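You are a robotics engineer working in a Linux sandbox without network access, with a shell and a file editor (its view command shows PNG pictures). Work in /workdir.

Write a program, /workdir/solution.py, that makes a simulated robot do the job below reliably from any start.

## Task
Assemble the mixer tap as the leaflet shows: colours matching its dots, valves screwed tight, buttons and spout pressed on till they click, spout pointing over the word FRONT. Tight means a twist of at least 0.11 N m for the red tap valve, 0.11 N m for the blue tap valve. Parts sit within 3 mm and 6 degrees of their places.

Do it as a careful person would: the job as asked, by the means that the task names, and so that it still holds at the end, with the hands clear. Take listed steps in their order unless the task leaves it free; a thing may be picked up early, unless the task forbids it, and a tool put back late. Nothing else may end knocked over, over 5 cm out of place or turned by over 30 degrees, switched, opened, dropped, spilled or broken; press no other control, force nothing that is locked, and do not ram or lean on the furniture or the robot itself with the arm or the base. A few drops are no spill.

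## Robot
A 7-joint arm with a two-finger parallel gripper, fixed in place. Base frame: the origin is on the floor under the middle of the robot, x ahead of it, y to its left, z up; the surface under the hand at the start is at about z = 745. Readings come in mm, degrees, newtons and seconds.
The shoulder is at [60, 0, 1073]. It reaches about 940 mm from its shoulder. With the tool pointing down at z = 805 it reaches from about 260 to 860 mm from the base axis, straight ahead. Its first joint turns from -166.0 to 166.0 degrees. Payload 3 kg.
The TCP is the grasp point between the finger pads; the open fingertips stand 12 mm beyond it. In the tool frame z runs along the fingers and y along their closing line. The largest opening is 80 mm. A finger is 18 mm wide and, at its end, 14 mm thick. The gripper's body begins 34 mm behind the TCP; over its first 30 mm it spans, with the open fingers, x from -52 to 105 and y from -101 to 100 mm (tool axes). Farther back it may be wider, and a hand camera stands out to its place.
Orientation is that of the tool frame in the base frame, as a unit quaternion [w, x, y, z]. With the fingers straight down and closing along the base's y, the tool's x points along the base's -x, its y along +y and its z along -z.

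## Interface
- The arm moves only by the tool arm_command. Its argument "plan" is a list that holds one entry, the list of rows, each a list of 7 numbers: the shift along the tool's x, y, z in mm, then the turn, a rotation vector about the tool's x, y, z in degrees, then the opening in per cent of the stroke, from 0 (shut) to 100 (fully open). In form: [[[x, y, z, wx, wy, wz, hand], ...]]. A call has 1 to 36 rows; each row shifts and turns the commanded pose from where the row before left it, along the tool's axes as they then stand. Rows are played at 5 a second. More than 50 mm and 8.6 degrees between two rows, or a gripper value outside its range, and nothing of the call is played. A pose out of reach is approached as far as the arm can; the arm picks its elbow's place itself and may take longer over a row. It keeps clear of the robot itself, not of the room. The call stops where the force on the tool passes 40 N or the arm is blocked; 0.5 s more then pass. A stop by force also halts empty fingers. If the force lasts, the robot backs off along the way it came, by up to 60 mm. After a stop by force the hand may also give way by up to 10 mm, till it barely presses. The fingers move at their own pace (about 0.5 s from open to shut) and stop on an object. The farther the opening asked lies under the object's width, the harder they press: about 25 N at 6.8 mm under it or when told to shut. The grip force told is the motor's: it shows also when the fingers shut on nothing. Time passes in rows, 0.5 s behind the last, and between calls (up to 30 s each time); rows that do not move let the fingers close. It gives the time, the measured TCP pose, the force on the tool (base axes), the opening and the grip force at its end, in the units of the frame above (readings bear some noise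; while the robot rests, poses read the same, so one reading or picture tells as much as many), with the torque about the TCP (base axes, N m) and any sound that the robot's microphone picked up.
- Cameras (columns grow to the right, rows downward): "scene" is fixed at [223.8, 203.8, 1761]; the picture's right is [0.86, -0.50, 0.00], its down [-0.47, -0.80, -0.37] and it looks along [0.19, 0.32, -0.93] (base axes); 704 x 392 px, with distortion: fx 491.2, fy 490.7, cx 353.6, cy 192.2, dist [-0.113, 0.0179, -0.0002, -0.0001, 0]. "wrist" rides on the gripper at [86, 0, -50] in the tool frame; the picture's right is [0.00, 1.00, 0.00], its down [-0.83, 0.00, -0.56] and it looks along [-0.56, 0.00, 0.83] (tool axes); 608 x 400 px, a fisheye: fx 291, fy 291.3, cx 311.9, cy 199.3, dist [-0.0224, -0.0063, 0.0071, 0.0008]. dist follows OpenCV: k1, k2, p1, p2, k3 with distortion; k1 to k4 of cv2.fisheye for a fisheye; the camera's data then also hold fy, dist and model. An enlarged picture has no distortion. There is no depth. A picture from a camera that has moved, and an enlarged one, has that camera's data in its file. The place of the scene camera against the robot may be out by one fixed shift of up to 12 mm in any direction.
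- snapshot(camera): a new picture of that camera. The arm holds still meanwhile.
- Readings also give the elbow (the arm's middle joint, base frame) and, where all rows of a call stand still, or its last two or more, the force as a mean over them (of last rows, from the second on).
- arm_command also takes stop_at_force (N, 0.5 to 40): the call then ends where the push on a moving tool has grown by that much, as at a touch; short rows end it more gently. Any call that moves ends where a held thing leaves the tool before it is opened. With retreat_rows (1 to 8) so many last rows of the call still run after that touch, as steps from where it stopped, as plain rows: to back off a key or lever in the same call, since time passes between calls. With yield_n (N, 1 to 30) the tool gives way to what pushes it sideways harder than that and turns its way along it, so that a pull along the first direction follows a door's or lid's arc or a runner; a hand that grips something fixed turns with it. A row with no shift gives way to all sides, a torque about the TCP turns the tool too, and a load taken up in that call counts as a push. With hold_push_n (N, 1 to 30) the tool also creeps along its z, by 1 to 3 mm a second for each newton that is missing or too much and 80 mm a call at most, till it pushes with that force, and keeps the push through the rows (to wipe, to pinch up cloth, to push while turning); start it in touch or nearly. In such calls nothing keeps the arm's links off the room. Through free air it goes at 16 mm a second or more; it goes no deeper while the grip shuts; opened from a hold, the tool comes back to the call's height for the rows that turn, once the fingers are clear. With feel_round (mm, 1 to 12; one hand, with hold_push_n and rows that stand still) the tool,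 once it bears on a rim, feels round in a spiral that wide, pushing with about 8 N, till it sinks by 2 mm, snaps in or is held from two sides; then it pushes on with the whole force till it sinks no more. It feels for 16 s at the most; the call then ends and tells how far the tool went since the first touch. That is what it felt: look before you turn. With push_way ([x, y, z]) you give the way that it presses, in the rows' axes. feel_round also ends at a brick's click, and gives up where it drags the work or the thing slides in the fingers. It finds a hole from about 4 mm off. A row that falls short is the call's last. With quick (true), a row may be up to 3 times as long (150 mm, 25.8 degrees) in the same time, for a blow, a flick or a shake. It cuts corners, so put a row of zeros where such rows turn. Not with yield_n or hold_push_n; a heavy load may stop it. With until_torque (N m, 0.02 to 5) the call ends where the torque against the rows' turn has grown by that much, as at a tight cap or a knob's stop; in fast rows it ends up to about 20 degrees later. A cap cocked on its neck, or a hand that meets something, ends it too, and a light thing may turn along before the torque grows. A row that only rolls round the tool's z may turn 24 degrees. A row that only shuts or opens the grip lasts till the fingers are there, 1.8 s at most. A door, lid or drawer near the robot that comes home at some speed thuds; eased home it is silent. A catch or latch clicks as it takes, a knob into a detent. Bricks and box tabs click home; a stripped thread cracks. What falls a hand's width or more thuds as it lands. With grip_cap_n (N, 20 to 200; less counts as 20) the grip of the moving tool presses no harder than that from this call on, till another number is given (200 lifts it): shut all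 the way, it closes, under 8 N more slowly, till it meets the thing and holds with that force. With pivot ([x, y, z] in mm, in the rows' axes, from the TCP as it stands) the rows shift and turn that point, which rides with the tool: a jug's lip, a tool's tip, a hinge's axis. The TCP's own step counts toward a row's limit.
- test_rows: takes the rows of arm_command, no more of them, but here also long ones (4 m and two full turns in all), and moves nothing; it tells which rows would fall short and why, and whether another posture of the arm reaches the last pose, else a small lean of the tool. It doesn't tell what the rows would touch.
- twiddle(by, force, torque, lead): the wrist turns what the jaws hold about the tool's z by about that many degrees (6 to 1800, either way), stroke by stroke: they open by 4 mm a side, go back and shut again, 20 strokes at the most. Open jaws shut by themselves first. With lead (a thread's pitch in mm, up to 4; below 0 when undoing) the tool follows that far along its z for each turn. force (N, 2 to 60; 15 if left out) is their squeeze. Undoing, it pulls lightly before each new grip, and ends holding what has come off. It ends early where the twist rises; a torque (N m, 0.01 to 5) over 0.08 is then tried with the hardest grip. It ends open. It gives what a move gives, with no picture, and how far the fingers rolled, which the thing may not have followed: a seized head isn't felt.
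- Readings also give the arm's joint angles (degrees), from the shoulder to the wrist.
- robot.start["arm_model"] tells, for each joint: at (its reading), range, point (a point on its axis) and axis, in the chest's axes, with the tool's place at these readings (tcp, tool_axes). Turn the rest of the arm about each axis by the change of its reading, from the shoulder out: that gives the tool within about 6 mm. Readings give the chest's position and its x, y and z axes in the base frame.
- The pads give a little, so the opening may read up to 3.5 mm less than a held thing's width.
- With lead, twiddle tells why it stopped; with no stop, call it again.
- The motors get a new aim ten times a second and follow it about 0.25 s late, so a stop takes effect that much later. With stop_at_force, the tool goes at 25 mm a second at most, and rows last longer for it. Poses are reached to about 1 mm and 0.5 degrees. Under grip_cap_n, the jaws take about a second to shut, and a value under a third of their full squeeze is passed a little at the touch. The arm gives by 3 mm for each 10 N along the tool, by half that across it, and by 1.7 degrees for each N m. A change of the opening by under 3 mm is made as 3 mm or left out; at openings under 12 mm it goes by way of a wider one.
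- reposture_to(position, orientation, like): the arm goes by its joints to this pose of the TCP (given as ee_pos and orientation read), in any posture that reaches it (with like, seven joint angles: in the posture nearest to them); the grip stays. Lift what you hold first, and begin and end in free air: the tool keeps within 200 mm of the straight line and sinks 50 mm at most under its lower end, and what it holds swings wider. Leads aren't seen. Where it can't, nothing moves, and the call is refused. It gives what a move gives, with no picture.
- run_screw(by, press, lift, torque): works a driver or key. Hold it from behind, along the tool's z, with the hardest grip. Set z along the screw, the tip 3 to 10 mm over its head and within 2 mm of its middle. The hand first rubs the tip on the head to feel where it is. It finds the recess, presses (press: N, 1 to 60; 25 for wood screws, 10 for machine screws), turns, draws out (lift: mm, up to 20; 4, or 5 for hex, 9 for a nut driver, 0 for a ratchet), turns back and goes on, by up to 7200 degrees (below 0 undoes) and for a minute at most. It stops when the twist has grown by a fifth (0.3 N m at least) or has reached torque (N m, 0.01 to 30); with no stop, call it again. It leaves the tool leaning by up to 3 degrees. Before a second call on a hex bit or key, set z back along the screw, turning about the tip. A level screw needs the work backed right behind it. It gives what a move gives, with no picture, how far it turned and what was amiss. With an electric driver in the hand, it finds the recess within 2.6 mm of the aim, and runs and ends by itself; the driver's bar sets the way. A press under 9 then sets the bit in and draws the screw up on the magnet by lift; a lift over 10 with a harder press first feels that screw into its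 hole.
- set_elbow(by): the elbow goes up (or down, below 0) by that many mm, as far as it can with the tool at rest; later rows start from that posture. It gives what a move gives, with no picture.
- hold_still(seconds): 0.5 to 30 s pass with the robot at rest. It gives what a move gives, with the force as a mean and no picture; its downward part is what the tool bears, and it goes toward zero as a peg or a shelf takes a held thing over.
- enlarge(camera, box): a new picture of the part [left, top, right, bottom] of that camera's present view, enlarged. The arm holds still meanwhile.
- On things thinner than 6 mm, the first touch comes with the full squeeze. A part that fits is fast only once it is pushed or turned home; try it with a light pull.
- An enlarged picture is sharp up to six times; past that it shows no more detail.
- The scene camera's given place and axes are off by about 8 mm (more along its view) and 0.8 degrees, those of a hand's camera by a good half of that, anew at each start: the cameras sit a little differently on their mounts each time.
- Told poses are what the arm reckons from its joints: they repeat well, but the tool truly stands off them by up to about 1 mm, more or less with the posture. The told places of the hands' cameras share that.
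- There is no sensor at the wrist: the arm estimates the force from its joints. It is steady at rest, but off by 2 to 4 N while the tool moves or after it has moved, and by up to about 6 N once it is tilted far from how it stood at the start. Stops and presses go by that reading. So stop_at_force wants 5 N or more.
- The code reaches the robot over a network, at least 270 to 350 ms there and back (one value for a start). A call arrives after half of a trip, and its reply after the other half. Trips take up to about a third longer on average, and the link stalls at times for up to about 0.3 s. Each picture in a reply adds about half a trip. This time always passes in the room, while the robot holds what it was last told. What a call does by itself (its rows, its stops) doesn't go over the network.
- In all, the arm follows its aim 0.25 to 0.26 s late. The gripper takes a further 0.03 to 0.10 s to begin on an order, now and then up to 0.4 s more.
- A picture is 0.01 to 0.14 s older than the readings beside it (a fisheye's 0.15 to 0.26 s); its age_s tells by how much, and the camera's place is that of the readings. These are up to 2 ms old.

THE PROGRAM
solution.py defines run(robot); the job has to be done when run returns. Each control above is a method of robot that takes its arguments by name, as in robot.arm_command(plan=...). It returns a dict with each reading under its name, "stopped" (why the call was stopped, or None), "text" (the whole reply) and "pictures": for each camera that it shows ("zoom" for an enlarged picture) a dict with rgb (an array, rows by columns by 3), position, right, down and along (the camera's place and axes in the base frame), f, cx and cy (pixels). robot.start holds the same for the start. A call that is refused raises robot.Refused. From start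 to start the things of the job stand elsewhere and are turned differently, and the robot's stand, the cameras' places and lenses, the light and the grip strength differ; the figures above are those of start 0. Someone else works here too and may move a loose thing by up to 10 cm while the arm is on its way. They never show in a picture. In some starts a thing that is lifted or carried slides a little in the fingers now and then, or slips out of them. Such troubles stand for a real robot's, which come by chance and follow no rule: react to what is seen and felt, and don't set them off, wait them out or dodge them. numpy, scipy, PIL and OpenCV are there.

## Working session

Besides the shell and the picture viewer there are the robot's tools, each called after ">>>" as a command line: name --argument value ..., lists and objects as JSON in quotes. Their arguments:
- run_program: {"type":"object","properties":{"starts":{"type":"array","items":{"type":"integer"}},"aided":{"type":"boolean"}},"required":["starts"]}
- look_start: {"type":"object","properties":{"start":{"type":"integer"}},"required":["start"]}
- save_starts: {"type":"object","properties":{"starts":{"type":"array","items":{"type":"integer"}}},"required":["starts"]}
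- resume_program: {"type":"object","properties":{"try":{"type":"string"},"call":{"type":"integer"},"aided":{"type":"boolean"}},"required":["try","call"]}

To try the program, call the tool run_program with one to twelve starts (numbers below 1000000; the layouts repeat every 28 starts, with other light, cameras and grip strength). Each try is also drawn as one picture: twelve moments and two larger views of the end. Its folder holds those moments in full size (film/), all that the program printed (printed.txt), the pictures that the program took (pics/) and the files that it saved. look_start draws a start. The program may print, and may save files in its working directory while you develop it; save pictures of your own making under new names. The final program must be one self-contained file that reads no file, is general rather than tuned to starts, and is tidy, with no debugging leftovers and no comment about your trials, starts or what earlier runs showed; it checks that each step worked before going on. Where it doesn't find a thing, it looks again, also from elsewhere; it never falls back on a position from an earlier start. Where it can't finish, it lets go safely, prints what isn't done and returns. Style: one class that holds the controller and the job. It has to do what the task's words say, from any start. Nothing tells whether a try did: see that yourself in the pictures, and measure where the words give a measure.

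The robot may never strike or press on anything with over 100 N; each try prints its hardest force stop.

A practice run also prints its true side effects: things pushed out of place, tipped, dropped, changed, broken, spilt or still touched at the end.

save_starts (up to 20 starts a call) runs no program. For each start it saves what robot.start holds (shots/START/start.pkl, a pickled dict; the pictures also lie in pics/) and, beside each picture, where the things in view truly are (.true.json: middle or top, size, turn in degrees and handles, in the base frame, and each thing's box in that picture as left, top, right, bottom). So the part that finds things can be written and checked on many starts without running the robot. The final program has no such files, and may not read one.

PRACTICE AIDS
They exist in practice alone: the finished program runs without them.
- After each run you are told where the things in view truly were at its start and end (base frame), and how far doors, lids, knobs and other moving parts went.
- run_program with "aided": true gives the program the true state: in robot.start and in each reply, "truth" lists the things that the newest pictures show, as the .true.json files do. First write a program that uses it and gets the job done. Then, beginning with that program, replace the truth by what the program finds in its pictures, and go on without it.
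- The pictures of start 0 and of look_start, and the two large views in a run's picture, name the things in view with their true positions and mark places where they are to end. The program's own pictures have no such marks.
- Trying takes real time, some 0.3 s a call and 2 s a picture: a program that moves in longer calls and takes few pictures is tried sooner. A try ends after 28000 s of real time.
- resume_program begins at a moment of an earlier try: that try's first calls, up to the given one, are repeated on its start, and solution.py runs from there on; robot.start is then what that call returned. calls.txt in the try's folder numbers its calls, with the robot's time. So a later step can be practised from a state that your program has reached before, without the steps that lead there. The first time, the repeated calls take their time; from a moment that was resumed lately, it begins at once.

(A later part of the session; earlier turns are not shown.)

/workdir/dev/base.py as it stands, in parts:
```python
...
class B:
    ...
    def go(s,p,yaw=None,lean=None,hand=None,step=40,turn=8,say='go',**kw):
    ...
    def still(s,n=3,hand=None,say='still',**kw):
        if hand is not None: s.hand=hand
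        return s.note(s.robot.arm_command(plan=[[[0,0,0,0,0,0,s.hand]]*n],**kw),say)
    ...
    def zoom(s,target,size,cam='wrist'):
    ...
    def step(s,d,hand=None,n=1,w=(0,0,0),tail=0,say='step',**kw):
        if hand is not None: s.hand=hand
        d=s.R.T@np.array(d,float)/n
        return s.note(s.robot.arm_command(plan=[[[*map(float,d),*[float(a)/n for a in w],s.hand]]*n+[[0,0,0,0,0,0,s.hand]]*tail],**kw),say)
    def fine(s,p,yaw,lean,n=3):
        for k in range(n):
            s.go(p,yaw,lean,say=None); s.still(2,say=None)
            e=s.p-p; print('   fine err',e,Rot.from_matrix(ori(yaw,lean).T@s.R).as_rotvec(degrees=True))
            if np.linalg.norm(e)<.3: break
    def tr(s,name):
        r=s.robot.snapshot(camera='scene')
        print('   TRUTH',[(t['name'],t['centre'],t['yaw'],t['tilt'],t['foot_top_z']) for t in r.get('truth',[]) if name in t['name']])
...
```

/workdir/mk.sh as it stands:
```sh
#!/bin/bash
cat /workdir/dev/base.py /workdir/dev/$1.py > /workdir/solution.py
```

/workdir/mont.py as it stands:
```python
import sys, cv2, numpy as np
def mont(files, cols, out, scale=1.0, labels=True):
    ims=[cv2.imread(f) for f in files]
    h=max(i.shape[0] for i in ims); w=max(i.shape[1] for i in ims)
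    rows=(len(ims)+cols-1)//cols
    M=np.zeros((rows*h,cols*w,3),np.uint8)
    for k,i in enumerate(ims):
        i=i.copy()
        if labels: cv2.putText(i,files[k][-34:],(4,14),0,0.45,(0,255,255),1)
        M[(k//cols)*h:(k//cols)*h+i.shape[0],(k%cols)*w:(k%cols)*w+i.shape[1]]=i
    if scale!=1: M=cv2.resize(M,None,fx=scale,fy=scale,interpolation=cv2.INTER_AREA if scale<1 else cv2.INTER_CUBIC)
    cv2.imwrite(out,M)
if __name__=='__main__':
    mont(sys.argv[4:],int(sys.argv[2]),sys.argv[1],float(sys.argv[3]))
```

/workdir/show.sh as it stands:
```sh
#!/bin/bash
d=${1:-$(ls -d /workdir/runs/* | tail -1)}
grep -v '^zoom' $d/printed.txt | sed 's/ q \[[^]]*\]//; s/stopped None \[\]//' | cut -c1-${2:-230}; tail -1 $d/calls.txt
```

>>> resume_program --try "011_start12" --call 91 --aided true

```text
start 12: the program ran to its end; ended at 253 s after 43 calls; force stops 0; side effects: mx spout is still touched; picture: runs/012_start12/film.png
truly, at the start (base frame, mm): tap shroud middle [357.0, 586.0, 784.0], turned -44.0 degrees; cross handle middle [820.0, 99.0, 781.0], turned -45.0 degrees; tap shroud middle [299.0, 642.0, 784.0], turned -44.0 degrees; cross handle middle [887.0, 166.0, 781.0], turned -45.0 degrees; red tap valve middle [312.0, 539.0, 788.0], turned -44.0 degrees; red index button middle [341.0, 685.0, 778.0], turned -44.0 degrees; blue tap valve middle [254.0, 595.0, 788.0], turned -44.0 degrees; blue index button middle [399.0, 629.0, 778.0], turned -44.0 degrees; tap spout middle [795.0, 208.0, 819.0], turned -45.0 degrees; valve holder middle [325.0, 610.0, 758.0], turned -44.0 degrees; tap body middle [608.0, 332.0, 780.0], turned -45.0 degrees
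truly, at the end (base frame, mm): tap shroud middle [545.0, 397.0, 820.0], turned -44.0 degrees; cross handle middle [545.0, 396.0, 842.0], turned -136.0 degrees; tap shroud middle [299.0, 642.0, 784.0], turned -44.0 degrees; cross handle middle [886.0, 164.0, 781.0], turned -46.0 degrees; red index button middle [544.0, 396.0, 858.0], turned -44.0 degrees; blue tap valve middle [254.0, 595.0, 788.0], turned -44.0 degrees; blue index button middle [399.0, 629.0, 778.0], turned -44.0 degrees; tap spout middle [794.0, 207.0, 919.0], turned -45.0 degrees; spout holder middle [830.0, 172.0, 781.0], turned -46.0 degrees; tap body middle [608.0, 332.0, 780.0], turned -45.0 degrees; mixer tap leaflet middle [753.0, 561.0, 878.0], turned -47.0 degrees
3.4] T [0.21, 0.05, 0.24] open 20.2 35.1 q [29.0, 29.3, 10.8, 110.6, -8.3, 40.5, 0.0] stopped None []
       ['heard: snap']
-- still t 229.3 p [543.9, 396.3, 865.2] yl [-135.23   -0.19] F [0.2, -0.4, 3.5] T [0.31, 0.13, 0.23] open 20.2 35.0 q [28.8, 29.3, 11.0, 110.6, -7.9, 40.6, -0.4] stopped None []
   TRUTH [('red index button', [544.0, 396.0, 858.0], -44.0, 3, [850.0, 866.0]), ('blue index button', [399.0, 629.0, 778.0], -44.0, 0, [771.0, 785.0])]
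-- still t 231.5 p [543.7, 396.7, 864.4] yl [-135.23    0.15] F [-0.4, -1.7, 0.5] T [0.26, 0.21, 0.16] open 40.2 0.0 q [29.1, 29.5, 10.8, 110.2, -8.3, 41.1, 0.0] stopped None []
-- step t 232.9 p [543.5, 395.8, 954.6] yl [-135.23    0.09] F [-0.3, -0.9, -0.6] T [0.04, 0.12, 0.0] open 40.2 0.0 q [27.9, 20.8, 12.4, 108.7, -5.8, 51.1, -1.6] stopped None []
   TRUTH [('red index button', [544.0, 396.0, 858.0], -44.0, 0, [851.0, 865.0]), ('blue index button', [399.0, 629.0, 778.0], -44.0, 0, [771.0, 785.0])]
-- go t 237.1 p [700.6, 261.1, 1000.0] yl [-44.56  -0.3 ] F [-0.5, 0.0, 0.1] T [0.04, 0.22, 0.08] open 48.3 0.0 q [5.1, 30.5, 21.1, 88.2, -11.4, 63.5, -106.7] stopped None []
-- go t 240.5 p [793.2, 206.7, 982.0] yl [-135.44    0.15] F [-1.6, -0.5, -0.8] T [0.14, 0.12, 0.18] open 48.3 0.1 q [13.1, 45.8, 4.3, 63.1, -3.3, 71.3, -27.4] stopped None []
-- go t 242.2 p [800.9, 214.8, 912.2] yl [-135.23    0.04] F [-0.5, -1.3, 0.4] T [0.14, 0.12, -0.14] open 48.3 0.0 q [13.6, 52.1, 4.2, 62.4, -3.8, 65.7, -27.0] stopped None []
   fine err [-0.47  0.23 -0.4 ] [ 0.06  0.15 -0.28]
-- still t 246.3 p [800.0, 214.3, 871.4] yl [-134.72   -0.24] F [0.3, 0.0, 0.8] T [0.0, 0.4, 0.03] open 21.4 34.9 q [13.3, 54.7, 4.4, 63.9, -3.8, 61.5, -27.6] stopped None []
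   TRUTH [('tap spout', [794.0, 207.0, 820.0], -45.0, 0, [753.0, 886.0]), ('spout holder', [830.0, 172.0, 781.0], -46.0, 0, [745.0, 818.0])]
-- step t 249.7 p [800.4, 213.9, 910.6] yl [-134.72   -0.19] F [-1.0, -0.4, -3.0] T [0.18, 0.03, 0.01] open 21.4 35.1 q [13.2, 51.9, 4.6, 63.0, -3.7, 65.2, -27.7] stopped None []
   TRUTH [('tap spout', [795.0, 207.0, 859.0], -45.0, 1, [793.0, 926.0]), ('spout holder', [830.0, 172.0, 781.0], -46.0, 0, [745.0, 818.0])]
-- step t 252.1 p [800.2, 214.4, 970.8] yl [-134.72   -0.19] F [0.0, -1.8, -2.3] T [0.24, 0.27, 0.01] open 21.4 35.1 q [13.2, 48.8, 4.8, 59.6, -3.5, 71.7, -27.8] stopped None []
   TRUTH [('tap spout', [794.0, 207.0, 919.0], -45.0, 1, [853.0, 986.0]), ('spout holder', [830.0, 172.0, 781.0], -46.0, 0, [745.0, 818.0])]
```

```bash
cd /workdir; ./show.sh; ls runs/012_start12/pics; python3 mont.py pics/m1.png 4 0.7 runs/012_start12/pics/*zoom.png runs/012_start12/pics/*wrist.png
```

```text
-- still t 200.6 p [544.6, 396.5, 846.6] yl [-135.59   -0.02] F [-0.3, -1.5, 0.7] T [0.12, 0.23, 0.18] open 76.4 0.0 
-- step t 202.0 p [544.1, 395.5, 922.8] yl [-135.59   -0.02] F [-0.5, -0.3, -1.9] T [0.1, 0.22, 0.02] open 76.4 0.0 
-- go t 204.7 p [338.6, 685.9, 896.3] yl [-134.82    0.21] F [-1.0, -1.2, 0.2] T [0.26, 0.14, 0.0] open 40.2 0.1 
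-- go t 206.7 p [339.8, 684.6, 810.3] yl [-134.82   -0.36] F [-0.4, -0.8, -0.4] T [-0.14, 0.19, 0.02] open 40.2 0.1 
   fine err [0.3 0.4 0.4] [-0.13  0.32  0.44]
-- still t 210.2 p [340.0, 685.5, 786.2] yl [-135.44    0.32] F [-0.2, -1.9, 0.1] T [0.14, 0.15, 0.04] open 20.2 34.9 
-- step t 212.3 p [339.8, 684.6, 897.1] yl [-135.44    0.32] F [-0.9, -1.3, -1.3] T [0.06, 0.3, -0.08] open 20.2 35.3 
-- go t 215.4 p [544.1, 397.3, 927.3] yl [-134.72   -0.26] F [-1.5, -0.3, -0.4] T [0.2, 0.14, 0.02] open 20.2 35.0 
   fine err [-0.5  0.2  0.6] [ 0.04 -0.11  0.23]
-- step t 221.9 p [544.1, 396.6, 872.3] yl [-135.23   -0.11] F [-0.7, -1.4, 0.0] T [0.14, 0.23, 0.01] open 20.2 34.8 stopped stopped in row 13: the force on the tool changed by as much as was asked; the commanded pose now lies on 
       ["stopped in row 13: the force on the tool changed by as much as was asked; the commanded pose now lies on the row's line, as far along as the tool got"]
-- still t 223.1 p [544.1, 396.6, 872.4] yl [-135.23   -0.11] F [-0.4, -1.2, -0.5] T [0.14, 0.26, 0.01] open 20.2 35.3 
   TRUTH [('red index button', [545.0, 396.0, 865.0], -44.0, 0, [857.0, 872.0]), ('blue index button', [399.0, 629.0, 778.0], -44.0, 0, [771.0, 785.0])]
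-- step t 228.1 p [543.9, 396.3, 865.2] yl [-135.23   -0.32] F [0.4, -1.2, 3.4] T [0.21, 0.05, 0.24] open 20.2 35.1 
       ['heard: snap']
-- still t 229.3 p [543.9, 396.3, 865.2] yl [-135.23   -0.19] F [0.2, -0.4, 3.5] T [0.31, 0.13, 0.23] open 20.2 35.0 
   TRUTH [('red index button', [544.0, 396.0, 858.0], -44.0, 3, [850.0, 866.0]), ('blue index button', [399.0, 629.0, 778.0], -44.0, 0, [771.0, 785.0])]
-- still t 231.5 p [543.7, 396.7, 864.4] yl [-135.23    0.15] F [-0.4, -1.7, 0.5] T [0.26, 0.21, 0.16] open 40.2 0.0 
-- step t 232.9 p [543.5, 395.8, 954.6] yl [-135.23    0.09] F [-0.3, -0.9, -0.6] T [0.04, 0.12, 0.0] open 40.2 0.0 
   TRUTH [('red index button', [544.0, 396.0, 858.0], -44.0, 0, [851.0, 865.0]), ('blue index button', [399.0, 629.0, 778.0], -44.0, 0, [771.0, 785.0])]
-- go t 237.1 p [700.6, 261.1, 1000.0] yl [-44.56  -0.3 ] F [-0.5, 0.0, 0.1] T [0.04, 0.22, 0.08] open 48.3 0.0 
-- go t 240.5 p [793.2, 206.7, 982.0] yl [-135.44    0.15] F [-1.6, -0.5, -0.8] T [0.14, 0.12, 0.18] open 48.3 0.1 
-- go t 242.2 p [800.9, 214.8, 912.2] yl [-135.23    0.04] F [-0.5, -1.3, 0.4] T [0.14, 0.12, -0.14] open 48.3 0.0 
   fine err [-0.47  0.23 -0.4 ] [ 0.06  0.15 -0.28]
-- still t 246.3 p [800.0, 214.3, 871.4] yl [-134.72   -0.24] F [0.3, 0.0, 0.8] T [0.0, 0.4, 0.03] open 21.4 34.9 
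   TRUTH [('tap spout', [794.0, 207.0, 820.0], -45.0, 0, [753.0, 886.0]), ('spout holder', [830.0, 172.0, 781.0], -46.0, 0, [745.0, 818.0])]
-- step t 249.7 p [800.4, 213.9, 910.6] yl [-134.72   -0.19] F [-1.0, -0.4, -3.0] T [0.18, 0.03, 0.01] open 21.4 35.1 
   TRUTH [('tap spout', [795.0, 207.0, 859.0], -45.0, 1, [793.0, 926.0]), ('spout holder', [830.0, 172.0, 781.0], -46.0, 0, [745.0, 818.0])]
-- step t 252.1 p [800.2, 214.4, 970.8] yl [-134.72   -0.19] F [0.0, -1.8, -2.3] T [0.24, 0.27, 0.01] open 21.4 35.1 
   TRUTH [('tap spout', [794.0, 207.0, 919.0], -45.0, 1, [853.0, 986.0]), ('spout holder', [830.0, 172.0, 781.0], -46.0, 0, [745.0, 818.0])]
134 252.8 s snapshot
111_zoom.json
111_zoom.png
116_zoom.json
116_zoom.png
121_zoom.json
121_zoom.png
124_zoom.json
124_zoom.png
128_zoom.json
128_zoom.png
131_scene.json
131_scene.png
132_zoom.json
132_zoom.png
135_scene.json
135_scene.png
136_zoom.json
136_zoom.png
139_scene.json
139_scene.png
140_zoom.json
140_zoom.png
143_zoom.json
143_zoom.png
147_zoom.json
147_zoom.png
150_zoom.json
150_zoom.png
151_scene.json
151_scene.png
153_zoom.json
153_zoom.png
154_scene.json
154_scene.png
156_wrist.json
156_wrist.png
157_scene.json
157_scene.png
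```

View /workdir/pics/m1.png

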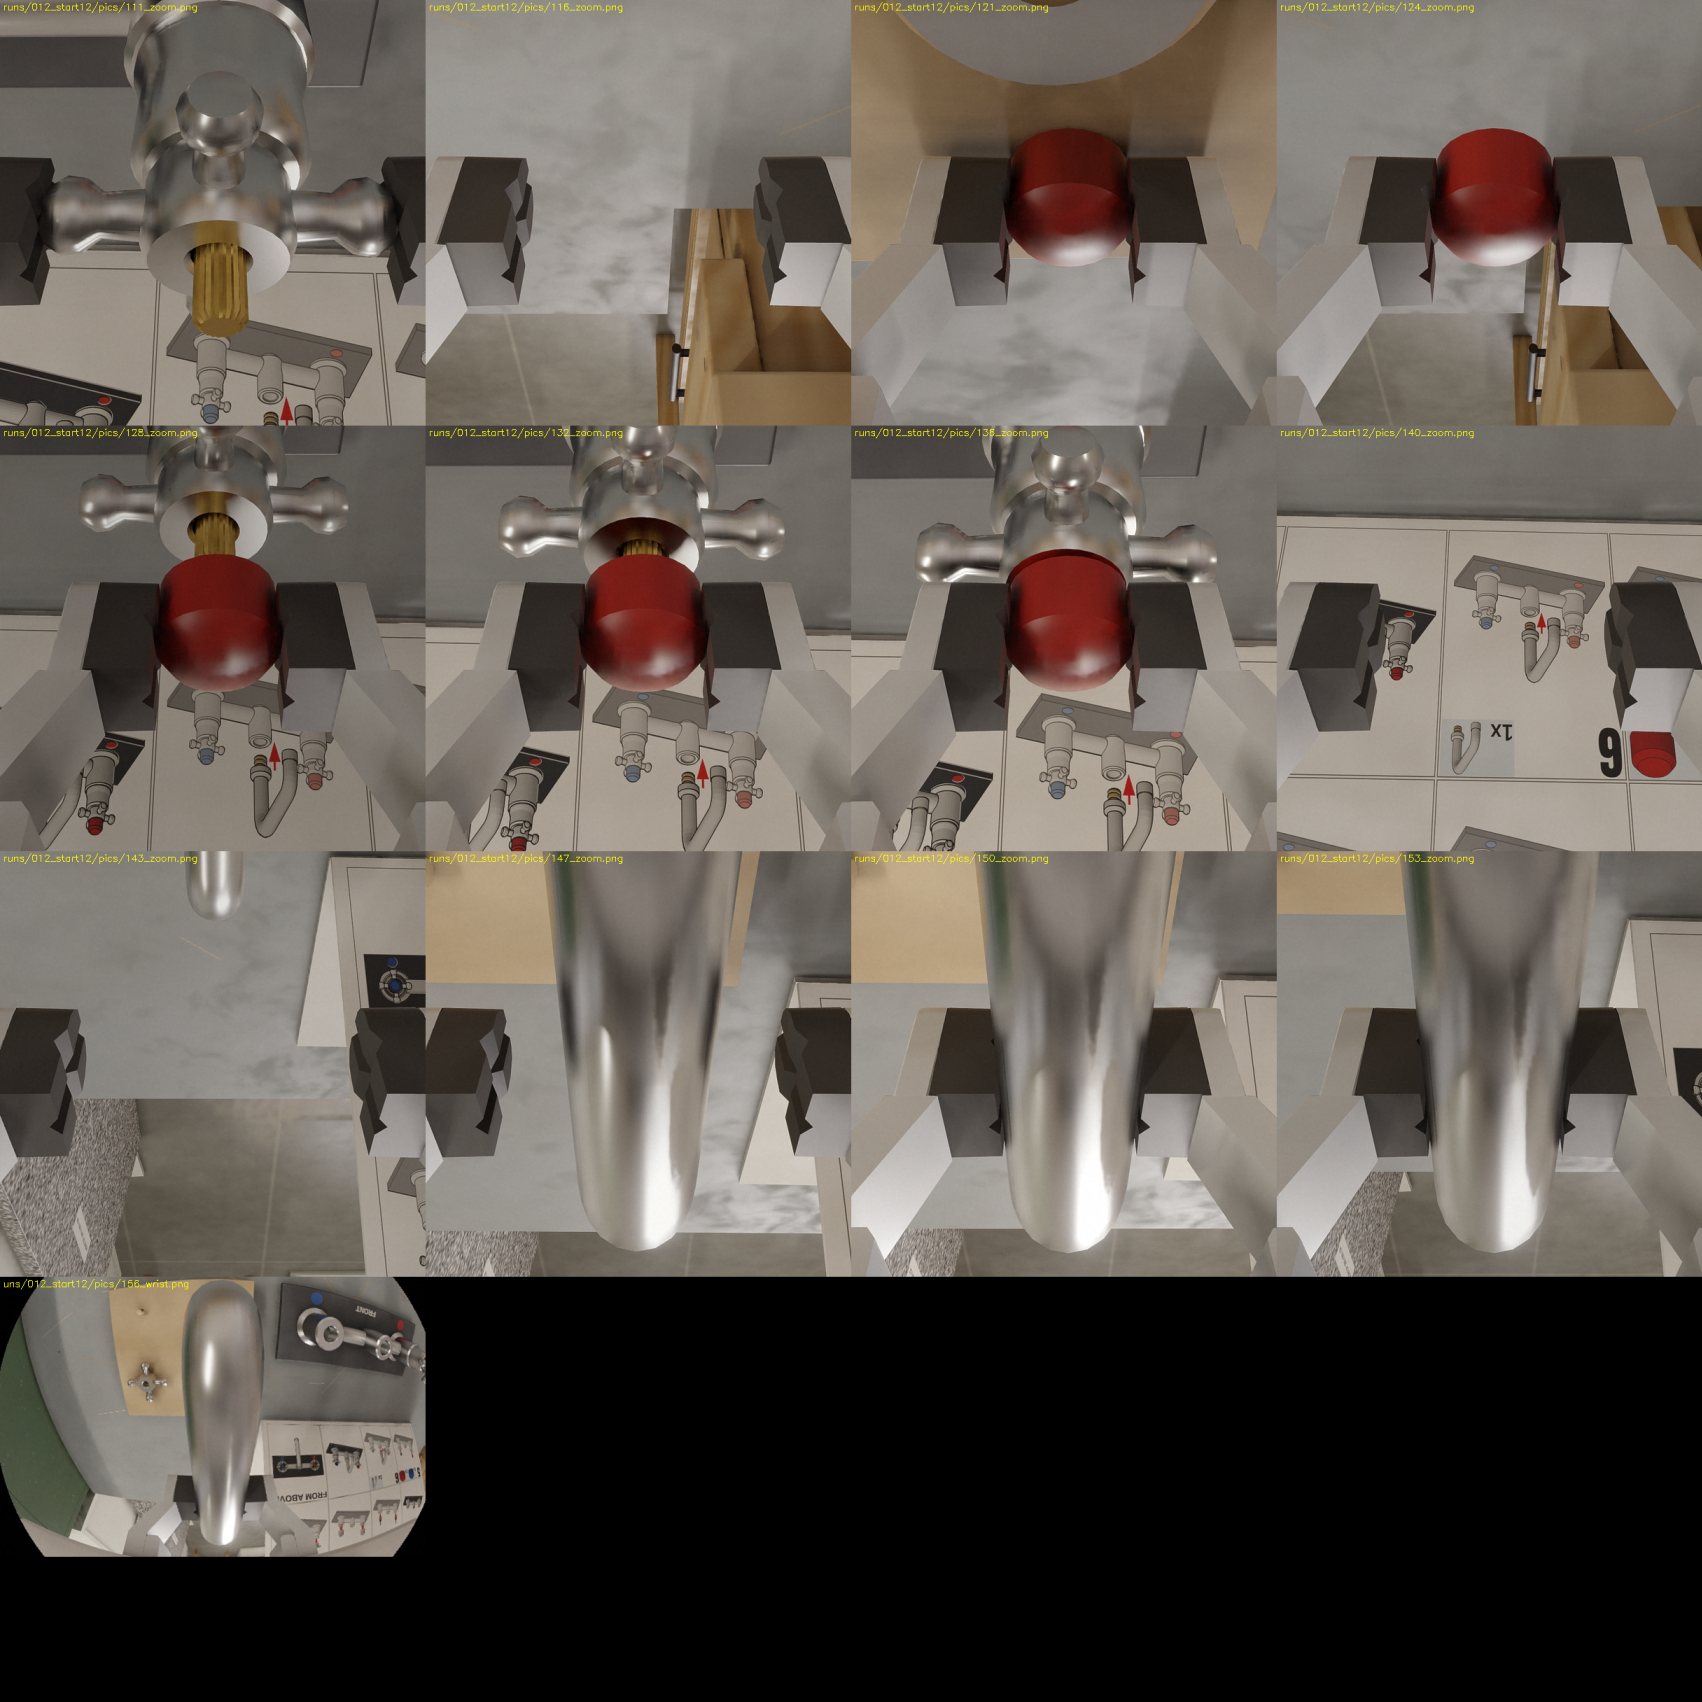

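```bash
cd /workdir; cat > dev/e9.py <<'EOF'
def run(robot):
    s=B(robot)
    ex=np.array([1,-1,0])/2**.5; ey=np.array([1,1,0])/2**.5; Z=np.array([0,0,1.])
    b=np.array([607.2,332.6,916])-56.5*ey
    s.hand=0
    s.step(40*Z,n=2)
    s.go(b+95*Z,225,0); s.fine(b+24*Z,225,0,1); s.zoom([607,332,820],80,'scene'); s.tr('spout')
    s.step(-26*Z,n=26,stop_at_force=6); s.still(2); s.tr('spout'); s.zoom([607,332,820],80,'scene')
    for k in range(5):
        s.step(-2*Z,n=2,tail=2); s.tr('spout')
        if s.r['force'][2]>14: break
    s.zoom([607,332,820],80,'scene')
    s.step(2*k*Z,n=2,tail=2)
    s.still(1,hand=60); s.tr('spout'); s.step(60*Z,n=3); s.tr('spout'); s.zoom([607,332,820],80,'scene')
EOF
./mk.sh e9
```

```text
(no output)
```

>>> resume_program --try "012_start12" --call 134 --aided true

```text
start 12: the program ran to its end; ended at 284 s after 31 calls; force stops 0; side effects: none; picture: runs/013_start12/film.png
truly, at the start (base frame, mm): tap shroud middle [357.0, 586.0, 784.0], turned -44.0 degrees; cross handle middle [820.0, 99.0, 781.0], turned -45.0 degrees; tap shroud middle [299.0, 642.0, 784.0], turned -44.0 degrees; cross handle middle [887.0, 166.0, 781.0], turned -45.0 degrees; red tap valve middle [312.0, 539.0, 788.0], turned -44.0 degrees; red index button middle [341.0, 685.0, 778.0], turned -44.0 degrees; blue tap valve middle [254.0, 595.0, 788.0], turned -44.0 degrees; blue index button middle [399.0, 629.0, 778.0], turned -44.0 degrees; tap spout middle [795.0, 208.0, 819.0], turned -45.0 degrees; valve holder middle [325.0, 610.0, 758.0], turned -44.0 degrees; tap body middle [608.0, 332.0, 780.0], turned -45.0 degrees
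truly, at the end (base frame, mm): tap shroud middle [545.0, 397.0, 820.0], turned -44.0 degrees; cross handle middle [545.0, 396.0, 842.0], turned -136.0 degrees; tap shroud middle [299.0, 642.0, 784.0], turned -44.0 degrees; cross handle middle [886.0, 164.0, 781.0], turned -46.0 degrees; red index button middle [544.0, 396.0, 858.0], turned -44.0 degrees; blue tap valve middle [254.0, 595.0, 788.0], turned -44.0 degrees; blue index button middle [399.0, 629.0, 778.0], turned -44.0 degrees; tap spout middle [559.0, 284.0, 860.0], turned -45.0 degrees; tap body middle [608.0, 332.0, 780.0], turned -45.0 degrees; mixer tap leaflet middle [753.0, 561.0, 878.0], turned -47.0 degrees; spout holder middle [830.0, 172.0, 781.0], turned -46.0 degrees
 times
-- step t 267.9 p [567.6, 293.3, 927.8] yl [-134.97    0.06] F [-0.2, -1.7, -1.9] T [0.4, 0.57, 0.23] open 21.4 35.2 q [20.5, 17.1, 9.8, 118.7, -4.0, 44.6, -12.2] stopped None []
   TRUTH [('tap spout', [561.0, 286.0, 876.0], -45.0, 1, [809.0, 943.0]), ('spout holder', [830.0, 172.0, 781.0], -46.0, 0, [745.0, 818.0])]
-- step t 270.1 p [567.3, 293.2, 926.2] yl [-135.08   -0.11] F [0.2, -1.5, -1.2] T [0.35, 0.47, 0.24] open 21.4 34.8 q [20.6, 17.2, 9.7, 118.9, -4.1, 44.2, -12.1] stopped None []
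   TRUTH [('tap spout', [561.0, 286.0, 874.0], -45.0, 1, [808.0, 941.0]), ('spout holder', [830.0, 172.0, 781.0], -46.0, 0, [745.0, 818.0])]
-- step t 272.2 p [567.2, 293.4, 924.3] yl [-135.08   -0.11] F [0.9, -1.4, -1.7] T [0.19, 0.36, 0.19] open 21.4 35.4 q [20.6, 17.4, 9.7, 118.9, -4.2, 43.9, -12.0] stopped None []
   TRUTH [('tap spout', [561.0, 286.0, 873.0], -45.0, 1, [806.0, 940.0]), ('spout holder', [830.0, 172.0, 781.0], -46.0, 0, [745.0, 818.0])]
-- step t 274.3 p [567.3, 293.3, 922.4] yl [-135.08   -0.11] F [0.6, -1.7, -2.1] T [0.25, 0.35, 0.08] open 21.4 34.9 q [20.6, 17.5, 9.7, 119.0, -4.3, 43.6, -11.9] stopped None []
   TRUTH [('tap spout', [561.0, 286.0, 871.0], -45.0, 1, [804.0, 938.0]), ('spout holder', [830.0, 172.0, 781.0], -46.0, 0, [745.0, 818.0])]
-- step t 276.4 p [567.3, 293.4, 920.5] yl [-135.08   -0.11] F [0.3, -1.6, -1.2] T [0.09, 0.27, 0.03] open 21.4 35.4 q [20.6, 17.8, 9.7, 119.0, -4.3, 43.4, -11.9] stopped None []
   TRUTH [('tap spout', [561.0, 286.0, 869.0], -45.0, 1, [802.0, 936.0]), ('spout holder', [830.0, 172.0, 781.0], -46.0, 0, [745.0, 818.0])]
zoom [376, 174, 416, 213] 9.99 times
-- step t 279.4 p [567.3, 293.3, 928.0] yl [-135.08   -0.11] F [1.5, -1.3, -2.0] T [0.03, 0.51, -0.06] open 21.4 35.4 q [20.6, 17.0, 9.8, 118.9, -4.2, 44.3, -12.0] stopped None []
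-- still t 280.6 p [567.3, 293.3, 928.1] yl [-135.08   -0.11] F [1.4, -1.2, -0.1] T [0.01, 0.5, -0.07] open 48.3 0.1 q [20.6, 17.0, 9.8, 118.9, -4.2, 44.3, -12.0] stopped None []
   TRUTH [('tap spout', [559.0, 284.0, 860.0], -45.0, 3, [790.0, 930.0]), ('spout holder', [830.0, 172.0, 781.0], -46.0, 0, [745.0, 818.0])]
-- step t 282.6 p [567.2, 292.6, 988.5] yl [-135.08   -0.21] F [0.7, 0.0, -1.6] T [0.09, 0.39, -0.2] open 48.3 0.1 q [20.0, 11.6, 10.4, 116.5, -2.7, 51.9, -13.0] stopped None []
   TRUTH [('tap spout', [559.0, 284.0, 860.0], -45.0, 3, [790.0, 930.0]), ('spout holder', [830.0, 172.0, 781.0], -46.0, 0, [745.0, 818.0])]
zoom [376, 174, 416, 213] 9.99 times
```

```bash
cd /workdir; ./show.sh; d=$(ls -d runs/* | tail -1); python3 mont.py pics/m1.png 2 1 $d/pics/*zoom.png
```

```text
-- step t 254.1 p [799.8, 215.2, 1010.5] yl [-134.72   -0.19] F [1.1, 0.2, -3.0] T [-0.12, 0.48, -0.02] open 21.4 34.7 
-- go t 256.5 p [567.1, 291.9, 1011.7] yl [-134.87    0.15] F [2.2, -0.6, -2.4] T [0.12, 0.36, 0.13] open 21.4 35.1 
   fine err [0.35 0.35 0.2 ] [ 0.06  0.15 -0.13]
   TRUTH [('tap spout', [562.0, 285.0, 888.0], -45.0, 1, [821.0, 956.0]), ('spout holder', [830.0, 172.0, 781.0], -46.0, 0, [745.0, 818.0])]
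-- step t 263.7 p [567.2, 293.2, 929.9] yl [-134.82    0.11] F [0.5, -1.5, -2.8] T [0.08, 0.32, 0.21] open 21.4 35.1 stopped stopped in row 13: the force on the tool changed by as much as was asked; the commanded pose now lies on 
       ["stopped in row 13: the force on the tool changed by as much as was asked; the commanded pose now lies on the row's line, as far along as the tool got"]
-- still t 265.0 p [567.4, 293.4, 930.6] yl [-135.23    0.06] F [0.2, -1.5, -2.9] T [0.16, 0.38, 0.03] open 21.4 35.1 
   TRUTH [('tap spout', [561.0, 286.0, 879.0], -45.0, 1, [812.0, 946.0]), ('spout holder', [830.0, 172.0, 781.0], -46.0, 0, [745.0, 818.0])]
-- step t 267.9 p [567.6, 293.3, 927.8] yl [-134.97    0.06] F [-0.2, -1.7, -1.9] T [0.4, 0.57, 0.23] open 21.4 35.2 
   TRUTH [('tap spout', [561.0, 286.0, 876.0], -45.0, 1, [809.0, 943.0]), ('spout holder', [830.0, 172.0, 781.0], -46.0, 0, [745.0, 818.0])]
-- step t 270.1 p [567.3, 293.2, 926.2] yl [-135.08   -0.11] F [0.2, -1.5, -1.2] T [0.35, 0.47, 0.24] open 21.4 34.8 
   TRUTH [('tap spout', [561.0, 286.0, 874.0], -45.0, 1, [808.0, 941.0]), ('spout holder', [830.0, 172.0, 781.0], -46.0, 0, [745.0, 818.0])]
-- step t 272.2 p [567.2, 293.4, 924.3] yl [-135.08   -0.11] F [0.9, -1.4, -1.7] T [0.19, 0.36, 0.19] open 21.4 35.4 
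   TRUTH [('tap spout', [561.0, 286.0, 873.0], -45.0, 1, [806.0, 940.0]), ('spout holder', [830.0, 172.0, 781.0], -46.0, 0, [745.0, 818.0])]
-- step t 274.3 p [567.3, 293.3, 922.4] yl [-135.08   -0.11] F [0.6, -1.7, -2.1] T [0.25, 0.35, 0.08] open 21.4 34.9 
   TRUTH [('tap spout', [561.0, 286.0, 871.0], -45.0, 1, [804.0, 938.0]), ('spout holder', [830.0, 172.0, 781.0], -46.0, 0, [745.0, 818.0])]
-- step t 276.4 p [567.3, 293.4, 920.5] yl [-135.08   -0.11] F [0.3, -1.6, -1.2] T [0.09, 0.27, 0.03] open 21.4 35.4 
   TRUTH [('tap spout', [561.0, 286.0, 869.0], -45.0, 1, [802.0, 936.0]), ('spout holder', [830.0, 172.0, 781.0], -46.0, 0, [745.0, 818.0])]
-- step t 279.4 p [567.3, 293.3, 928.0] yl [-135.08   -0.11] F [1.5, -1.3, -2.0] T [0.03, 0.51, -0.06] open 21.4 35.4 
-- still t 280.6 p [567.3, 293.3, 928.1] yl [-135.08   -0.11] F [1.4, -1.2, -0.1] T [0.01, 0.5, -0.07] open 48.3 0.1 
   TRUTH [('tap spout', [559.0, 284.0, 860.0], -45.0, 3, [790.0, 930.0]), ('spout holder', [830.0, 172.0, 781.0], -46.0, 0, [745.0, 818.0])]
-- step t 282.6 p [567.2, 292.6, 988.5] yl [-135.08   -0.21] F [0.7, 0.0, -1.6] T [0.09, 0.39, -0.2] open 48.3 0.1 
   TRUTH [('tap spout', [559.0, 284.0, 860.0], -45.0, 3, [790.0, 930.0]), ('spout holder', [830.0, 172.0, 781.0], -46.0, 0, [745.0, 818.0])]
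165 283.8 s enlarge
```

View /workdir/pics/m1.png

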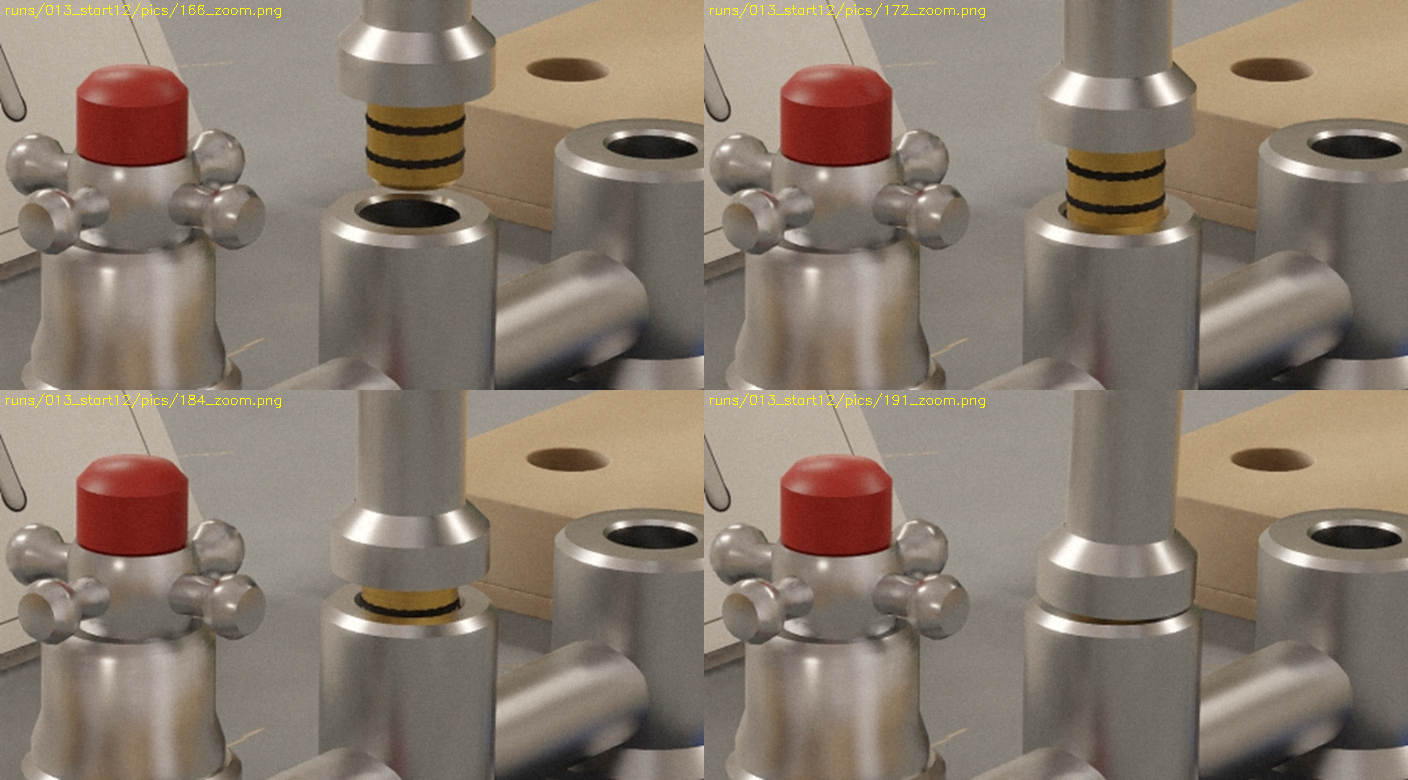

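```bash
cd /workdir; tail -16 runs/013_start12/calls.txt; cat > dev/e10.py <<'EOF'
def run(robot):
    s=B(robot)
    ex=np.array([1,-1,0])/2**.5; ey=np.array([1,1,0])/2**.5; Z=np.array([0,0,1.])
    s.hand=0
    for k in range(12):
        s.step(-1.2*Z,n=1,tail=3); s.tr('spout')
        if s.r['force'][2]>20 or 'heard' in s.r['text']: break
    s.zoom([607,332,820],80,'scene')
    s.still(1,hand=60); s.tr('spout'); s.step(60*Z,n=3); s.tr('spout'); s.zoom([607,332,820],80,'scene')
EOF
./mk.sh e10
```

```text
150 270.5 s snapshot
151 272.2 s arm_command
152 272.6 s snapshot
153 274.3 s arm_command
154 274.6 s snapshot
155 276.4 s arm_command
156 276.7 s snapshot
157 277.1 s snapshot
158 277.6 s enlarge
159 279.4 s arm_command
160 280.6 s arm_command
161 281.0 s snapshot
162 282.6 s arm_command
163 282.9 s snapshot
164 283.3 s snapshot
165 283.8 s enlarge
```

>>> resume_program --try "013_start12" --call 156 --aided true

```text
start 12: the program ran to its end; ended at 308 s after 32 calls; force stops 0; side effects: none; picture: runs/014_start12/film.png
truly, at the start (base frame, mm): tap shroud middle [357.0, 586.0, 784.0], turned -44.0 degrees; cross handle middle [820.0, 99.0, 781.0], turned -45.0 degrees; tap shroud middle [299.0, 642.0, 784.0], turned -44.0 degrees; cross handle middle [887.0, 166.0, 781.0], turned -45.0 degrees; red tap valve middle [312.0, 539.0, 788.0], turned -44.0 degrees; red index button middle [341.0, 685.0, 778.0], turned -44.0 degrees; blue tap valve middle [254.0, 595.0, 788.0], turned -44.0 degrees; blue index button middle [399.0, 629.0, 778.0], turned -44.0 degrees; tap spout middle [795.0, 208.0, 819.0], turned -45.0 degrees; valve holder middle [325.0, 610.0, 758.0], turned -44.0 degrees; tap body middle [608.0, 332.0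, 780.0], turned -45.0 degrees
truly, at the end (base frame, mm): tap shroud middle [545.0, 397.0, 820.0], turned -44.0 degrees; cross handle middle [545.0, 396.0, 842.0], turned -136.0 degrees; tap shroud middle [299.0, 642.0, 784.0], turned -44.0 degrees; cross handle middle [886.0, 164.0, 781.0], turned -46.0 degrees; red index button middle [544.0, 396.0, 858.0], turned -44.0 degrees; blue tap valve middle [254.0, 595.0, 788.0], turned -44.0 degrees; blue index button middle [399.0, 629.0, 778.0], turned -44.0 degrees; tap spout middle [559.0, 284.0, 860.0], turned -45.0 degrees; tap body middle [608.0, 332.0, 780.0], turned -45.0 degrees; mixer tap leaflet middle [753.0, 561.0, 878.0], turned -47.0 degrees; spout holder middle [830.0, 172.0, 781.0], turned -46.0 degrees
7, 119.3, -4.3, 42.3, -12.1] stopped None []
   TRUTH [('tap spout', [561.0, 286.0, 863.0], -45.0, 0, [796.0, 929.0]), ('spout holder', [830.0, 172.0, 781.0], -46.0, 0, [745.0, 818.0])]
-- step t 293.0 p [567.2, 293.1, 914.5] yl [-134.97   -0.51] F [-1.3, -2.3, 7.4] T [0.27, 0.38, 0.02] open 21.4 34.8 q [20.5, 18.3, 9.7, 119.5, -4.3, 42.1, -12.0] stopped None []
   TRUTH [('tap spout', [561.0, 286.0, 863.0], -45.0, 0, [796.0, 929.0]), ('spout holder', [830.0, 172.0, 781.0], -46.0, 0, [745.0, 818.0])]
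-- step t 295.1 p [567.6, 292.9, 914.6] yl [-134.97   -0.41] F [-3.5, -3.7, 10.0] T [0.29, 0.45, 0.18] open 21.4 35.2 q [20.5, 18.4, 9.7, 119.3, -4.2, 42.3, -12.3] stopped None []
   TRUTH [('tap spout', [562.0, 286.0, 863.0], -45.0, 0, [796.0, 929.0]), ('spout holder', [830.0, 172.0, 781.0], -46.0, 0, [745.0, 818.0])]
-- step t 297.1 p [567.2, 292.8, 914.4] yl [-134.97   -0.51] F [-2.7, -3.3, 11.0] T [0.3, 0.3, 0.12] open 21.4 35.4 q [20.5, 18.3, 9.7, 119.5, -4.2, 42.0, -12.2] stopped None []
   TRUTH [('tap spout', [561.0, 286.0, 862.0], -45.0, 0, [796.0, 929.0]), ('spout holder', [830.0, 172.0, 781.0], -46.0, 0, [745.0, 818.0])]
-- step t 299.2 p [567.7, 292.5, 914.0] yl [-134.97   -0.51] F [-4.5, -4.0, 13.4] T [0.19, 0.35, 0.2] open 21.4 35.4 q [20.4, 18.4, 9.7, 119.4, -4.2, 42.2, -12.3] stopped None []
   TRUTH [('tap spout', [562.0, 286.0, 862.0], -45.0, 0, [796.0, 929.0]), ('spout holder', [830.0, 172.0, 781.0], -46.0, 0, [745.0, 818.0])]
-- step t 301.4 p [567.3, 292.3, 913.8] yl [-134.97   -0.62] F [-4.2, -4.4, 15.4] T [0.18, 0.26, 0.26] open 21.4 35.4 q [20.4, 18.3, 9.7, 119.6, -4.2, 41.9, -12.2] stopped None []
   TRUTH [('tap spout', [561.0, 286.0, 862.0], -45.0, 0, [795.0, 929.0]), ('spout holder', [830.0, 172.0, 781.0], -46.0, 0, [745.0, 818.0])]
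zoom [376, 174, 416, 213] 9.99 times
-- still t 305.0 p [566.5, 292.1, 914.1] yl [-134.97   -0.66] F [1.4, -0.1, 0.5] T [-0.06, 0.4, 0.04] open 48.3 0.0 q [20.4, 18.1, 9.7, 119.8, -4.2, 41.9, -12.2] stopped None []
   TRUTH [('tap spout', [559.0, 284.0, 860.0], -45.0, 3, [789.0, 930.0]), ('spout holder', [830.0, 172.0, 781.0], -46.0, 0, [745.0, 818.0])]
-- step t 306.9 p [567.6, 293.4, 965.8] yl [-135.08   -0.23] F [-1.3, -0.2, -0.8] T [0.14, 0.2, 0.01] open 48.3 0.0 q [20.2, 13.5, 10.2, 117.6, -3.4, 48.9, -12.6] stopped None []
   TRUTH [('tap spout', [559.0, 284.0, 860.0], -45.0, 3, [789.0, 930.0]), ('spout holder', [830.0, 172.0, 781.0], -46.0, 0, [745.0, 818.0])]
zoom [376, 174, 416, 213] 9.99 times
```

```bash
cd /workdir; ./show.sh
```

```text
-- step t 278.4 p [567.5, 293.3, 918.8] yl [-135.08   -0.11] F [1.1, -1.3, -1.5] T [0.09, 0.43, 0.0] open 21.4 34.8 
   TRUTH [('tap spout', [561.0, 286.0, 867.0], -45.0, 1, [800.0, 934.0]), ('spout holder', [830.0, 172.0, 781.0], -46.0, 0, [745.0, 818.0])]
-- step t 280.5 p [567.5, 293.6, 918.2] yl [-135.08   -0.11] F [0.8, -1.0, -1.4] T [-0.06, 0.38, 0.01] open 21.4 34.9 
   TRUTH [('tap spout', [561.0, 286.0, 867.0], -45.0, 1, [800.0, 934.0]), ('spout holder', [830.0, 172.0, 781.0], -46.0, 0, [745.0, 818.0])]
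-- step t 282.6 p [567.6, 293.4, 916.7] yl [-135.08   -0.11] F [0.6, -0.9, -1.5] T [0.08, 0.42, -0.02] open 21.4 35.3 
   TRUTH [('tap spout', [561.0, 286.0, 865.0], -45.0, 1, [798.0, 932.0]), ('spout holder', [830.0, 172.0, 781.0], -46.0, 0, [745.0, 818.0])]
-- step t 284.6 p [567.4, 293.4, 915.2] yl [-135.08   -0.11] F [1.0, -0.9, -0.9] T [0.14, 0.45, 0.17] open 21.4 35.3 
   TRUTH [('tap spout', [561.0, 286.0, 864.0], -45.0, 1, [797.0, 931.0]), ('spout holder', [830.0, 172.0, 781.0], -46.0, 0, [745.0, 818.0])]
-- step t 286.7 p [567.4, 293.4, 914.8] yl [-135.08   -0.11] F [1.1, -0.9, -0.6] T [0.05, 0.43, 0.12] open 21.4 34.9 
   TRUTH [('tap spout', [561.0, 286.0, 863.0], -45.0, 1, [796.0, 930.0]), ('spout holder', [830.0, 172.0, 781.0], -46.0, 0, [745.0, 818.0])]
-- step t 288.8 p [567.4, 293.3, 914.8] yl [-135.08   -0.36] F [0.2, -1.6, 3.0] T [0.14, 0.38, 0.13] open 21.4 34.9 
   TRUTH [('tap spout', [561.0, 286.0, 863.0], -45.0, 0, [796.0, 930.0]), ('spout holder', [830.0, 172.0, 781.0], -46.0, 0, [745.0, 818.0])]
-- step t 290.8 p [567.5, 293.1, 914.7] yl [-134.97   -0.41] F [-0.8, -1.8, 5.5] T [0.23, 0.41, 0.08] open 21.4 34.9 
   TRUTH [('tap spout', [561.0, 286.0, 863.0], -45.0, 0, [796.0, 929.0]), ('spout holder', [830.0, 172.0, 781.0], -46.0, 0, [745.0, 818.0])]
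-- step t 293.0 p [567.2, 293.1, 914.5] yl [-134.97   -0.51] F [-1.3, -2.3, 7.4] T [0.27, 0.38, 0.02] open 21.4 34.8 
   TRUTH [('tap spout', [561.0, 286.0, 863.0], -45.0, 0, [796.0, 929.0]), ('spout holder', [830.0, 172.0, 781.0], -46.0, 0, [745.0, 818.0])]
-- step t 295.1 p [567.6, 292.9, 914.6] yl [-134.97   -0.41] F [-3.5, -3.7, 10.0] T [0.29, 0.45, 0.18] open 21.4 35.2 
   TRUTH [('tap spout', [562.0, 286.0, 863.0], -45.0, 0, [796.0, 929.0]), ('spout holder', [830.0, 172.0, 781.0], -46.0, 0, [745.0, 818.0])]
-- step t 297.1 p [567.2, 292.8, 914.4] yl [-134.97   -0.51] F [-2.7, -3.3, 11.0] T [0.3, 0.3, 0.12] open 21.4 35.4 
   TRUTH [('tap spout', [561.0, 286.0, 862.0], -45.0, 0, [796.0, 929.0]), ('spout holder', [830.0, 172.0, 781.0], -46.0, 0, [745.0, 818.0])]
-- step t 299.2 p [567.7, 292.5, 914.0] yl [-134.97   -0.51] F [-4.5, -4.0, 13.4] T [0.19, 0.35, 0.2] open 21.4 35.4 
   TRUTH [('tap spout', [562.0, 286.0, 862.0], -45.0, 0, [796.0, 929.0]), ('spout holder', [830.0, 172.0, 781.0], -46.0, 0, [745.0, 818.0])]
-- step t 301.4 p [567.3, 292.3, 913.8] yl [-134.97   -0.62] F [-4.2, -4.4, 15.4] T [0.18, 0.26, 0.26] open 21.4 35.4 
   TRUTH [('tap spout', [561.0, 286.0, 862.0], -45.0, 0, [795.0, 929.0]), ('spout holder', [830.0, 172.0, 781.0], -46.0, 0, [745.0, 818.0])]
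-- still t 305.0 p [566.5, 292.1, 914.1] yl [-134.97   -0.66] F [1.4, -0.1, 0.5] T [-0.06, 0.4, 0.04] open 48.3 0.0 
   TRUTH [('tap spout', [559.0, 284.0, 860.0], -45.0, 3, [789.0, 930.0]), ('spout holder', [830.0, 172.0, 781.0], -46.0, 0, [745.0, 818.0])]
-- step t 306.9 p [567.6, 293.4, 965.8] yl [-135.08   -0.23] F [-1.3, -0.2, -0.8] T [0.14, 0.2, 0.01] open 48.3 0.0 
   TRUTH [('tap spout', [559.0, 284.0, 860.0], -45.0, 3, [789.0, 930.0]), ('spout holder', [830.0, 172.0, 781.0], -46.0, 0, [745.0, 818.0])]
188 308.2 s enlarge
```

```bash
cd /workdir; tail -10 runs/014_start12/calls.txt; cat > dev/e11.py <<'EOF'
def run(robot):
    s=B(robot)
    ex=np.array([1,-1,0])/2**.5; ey=np.array([1,1,0])/2**.5; Z=np.array([0,0,1.])
    s.hand=0
    for k in range(5):
        s.step(-1.2*Z,n=1,tail=3); s.tr('spout')
        if s.r['force'][2]>30 or 'heard' in s.r['text'] or s.r['stopped']: break
    s.zoom([607,332,820],80,'scene')
    s.step(5*Z,n=2)
    s.still(1,hand=60); s.tr('spout'); s.step(100*Z,n=3); s.tr('spout'); s.zoom([607,332,820],80,'scene')
    b=np.array([607.2,332.6,900])
    s.go(b+110*Z-20*ey,405,0,hand=60); s.robot.snapshot(camera='wrist'); s.zoom([607,332,860],160,'scene')
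    s.go(b+50*Z-3*ey,405,0); s.robot.snapshot(camera='wrist')
    s.fine(b+3*Z-3*ey,405,0,1); s.robot.snapshot(camera='wrist'); s.zoom([607,332,880],160,'scene')
    s.still(1,hand=0); s.tr('spout')
    s.step(3*ey,n=2,tail=2); s.tr('spout')
    for k in range(9):
        s.step(-1.5*Z,n=1,tail=3); s.tr('spout')
        if s.r['force'][2]>30 or 'heard' in s.r['text'] or s.r['stopped']: break
    s.zoom([607,332,820],80,'scene')
    s.still(1,hand=60); s.tr('spout'); s.step(100*Z,n=3); s.tr('spout'); s.zoom([607,332,820],80,'scene')
EOF
./mk.sh e11
```

```text
179 301.4 s arm_command
180 301.8 s snapshot
181 302.3 s snapshot
182 302.8 s enlarge
183 305.0 s arm_command
184 305.3 s snapshot
185 306.9 s arm_command
186 307.2 s snapshot
187 307.6 s snapshot
188 308.2 s enlarge
```

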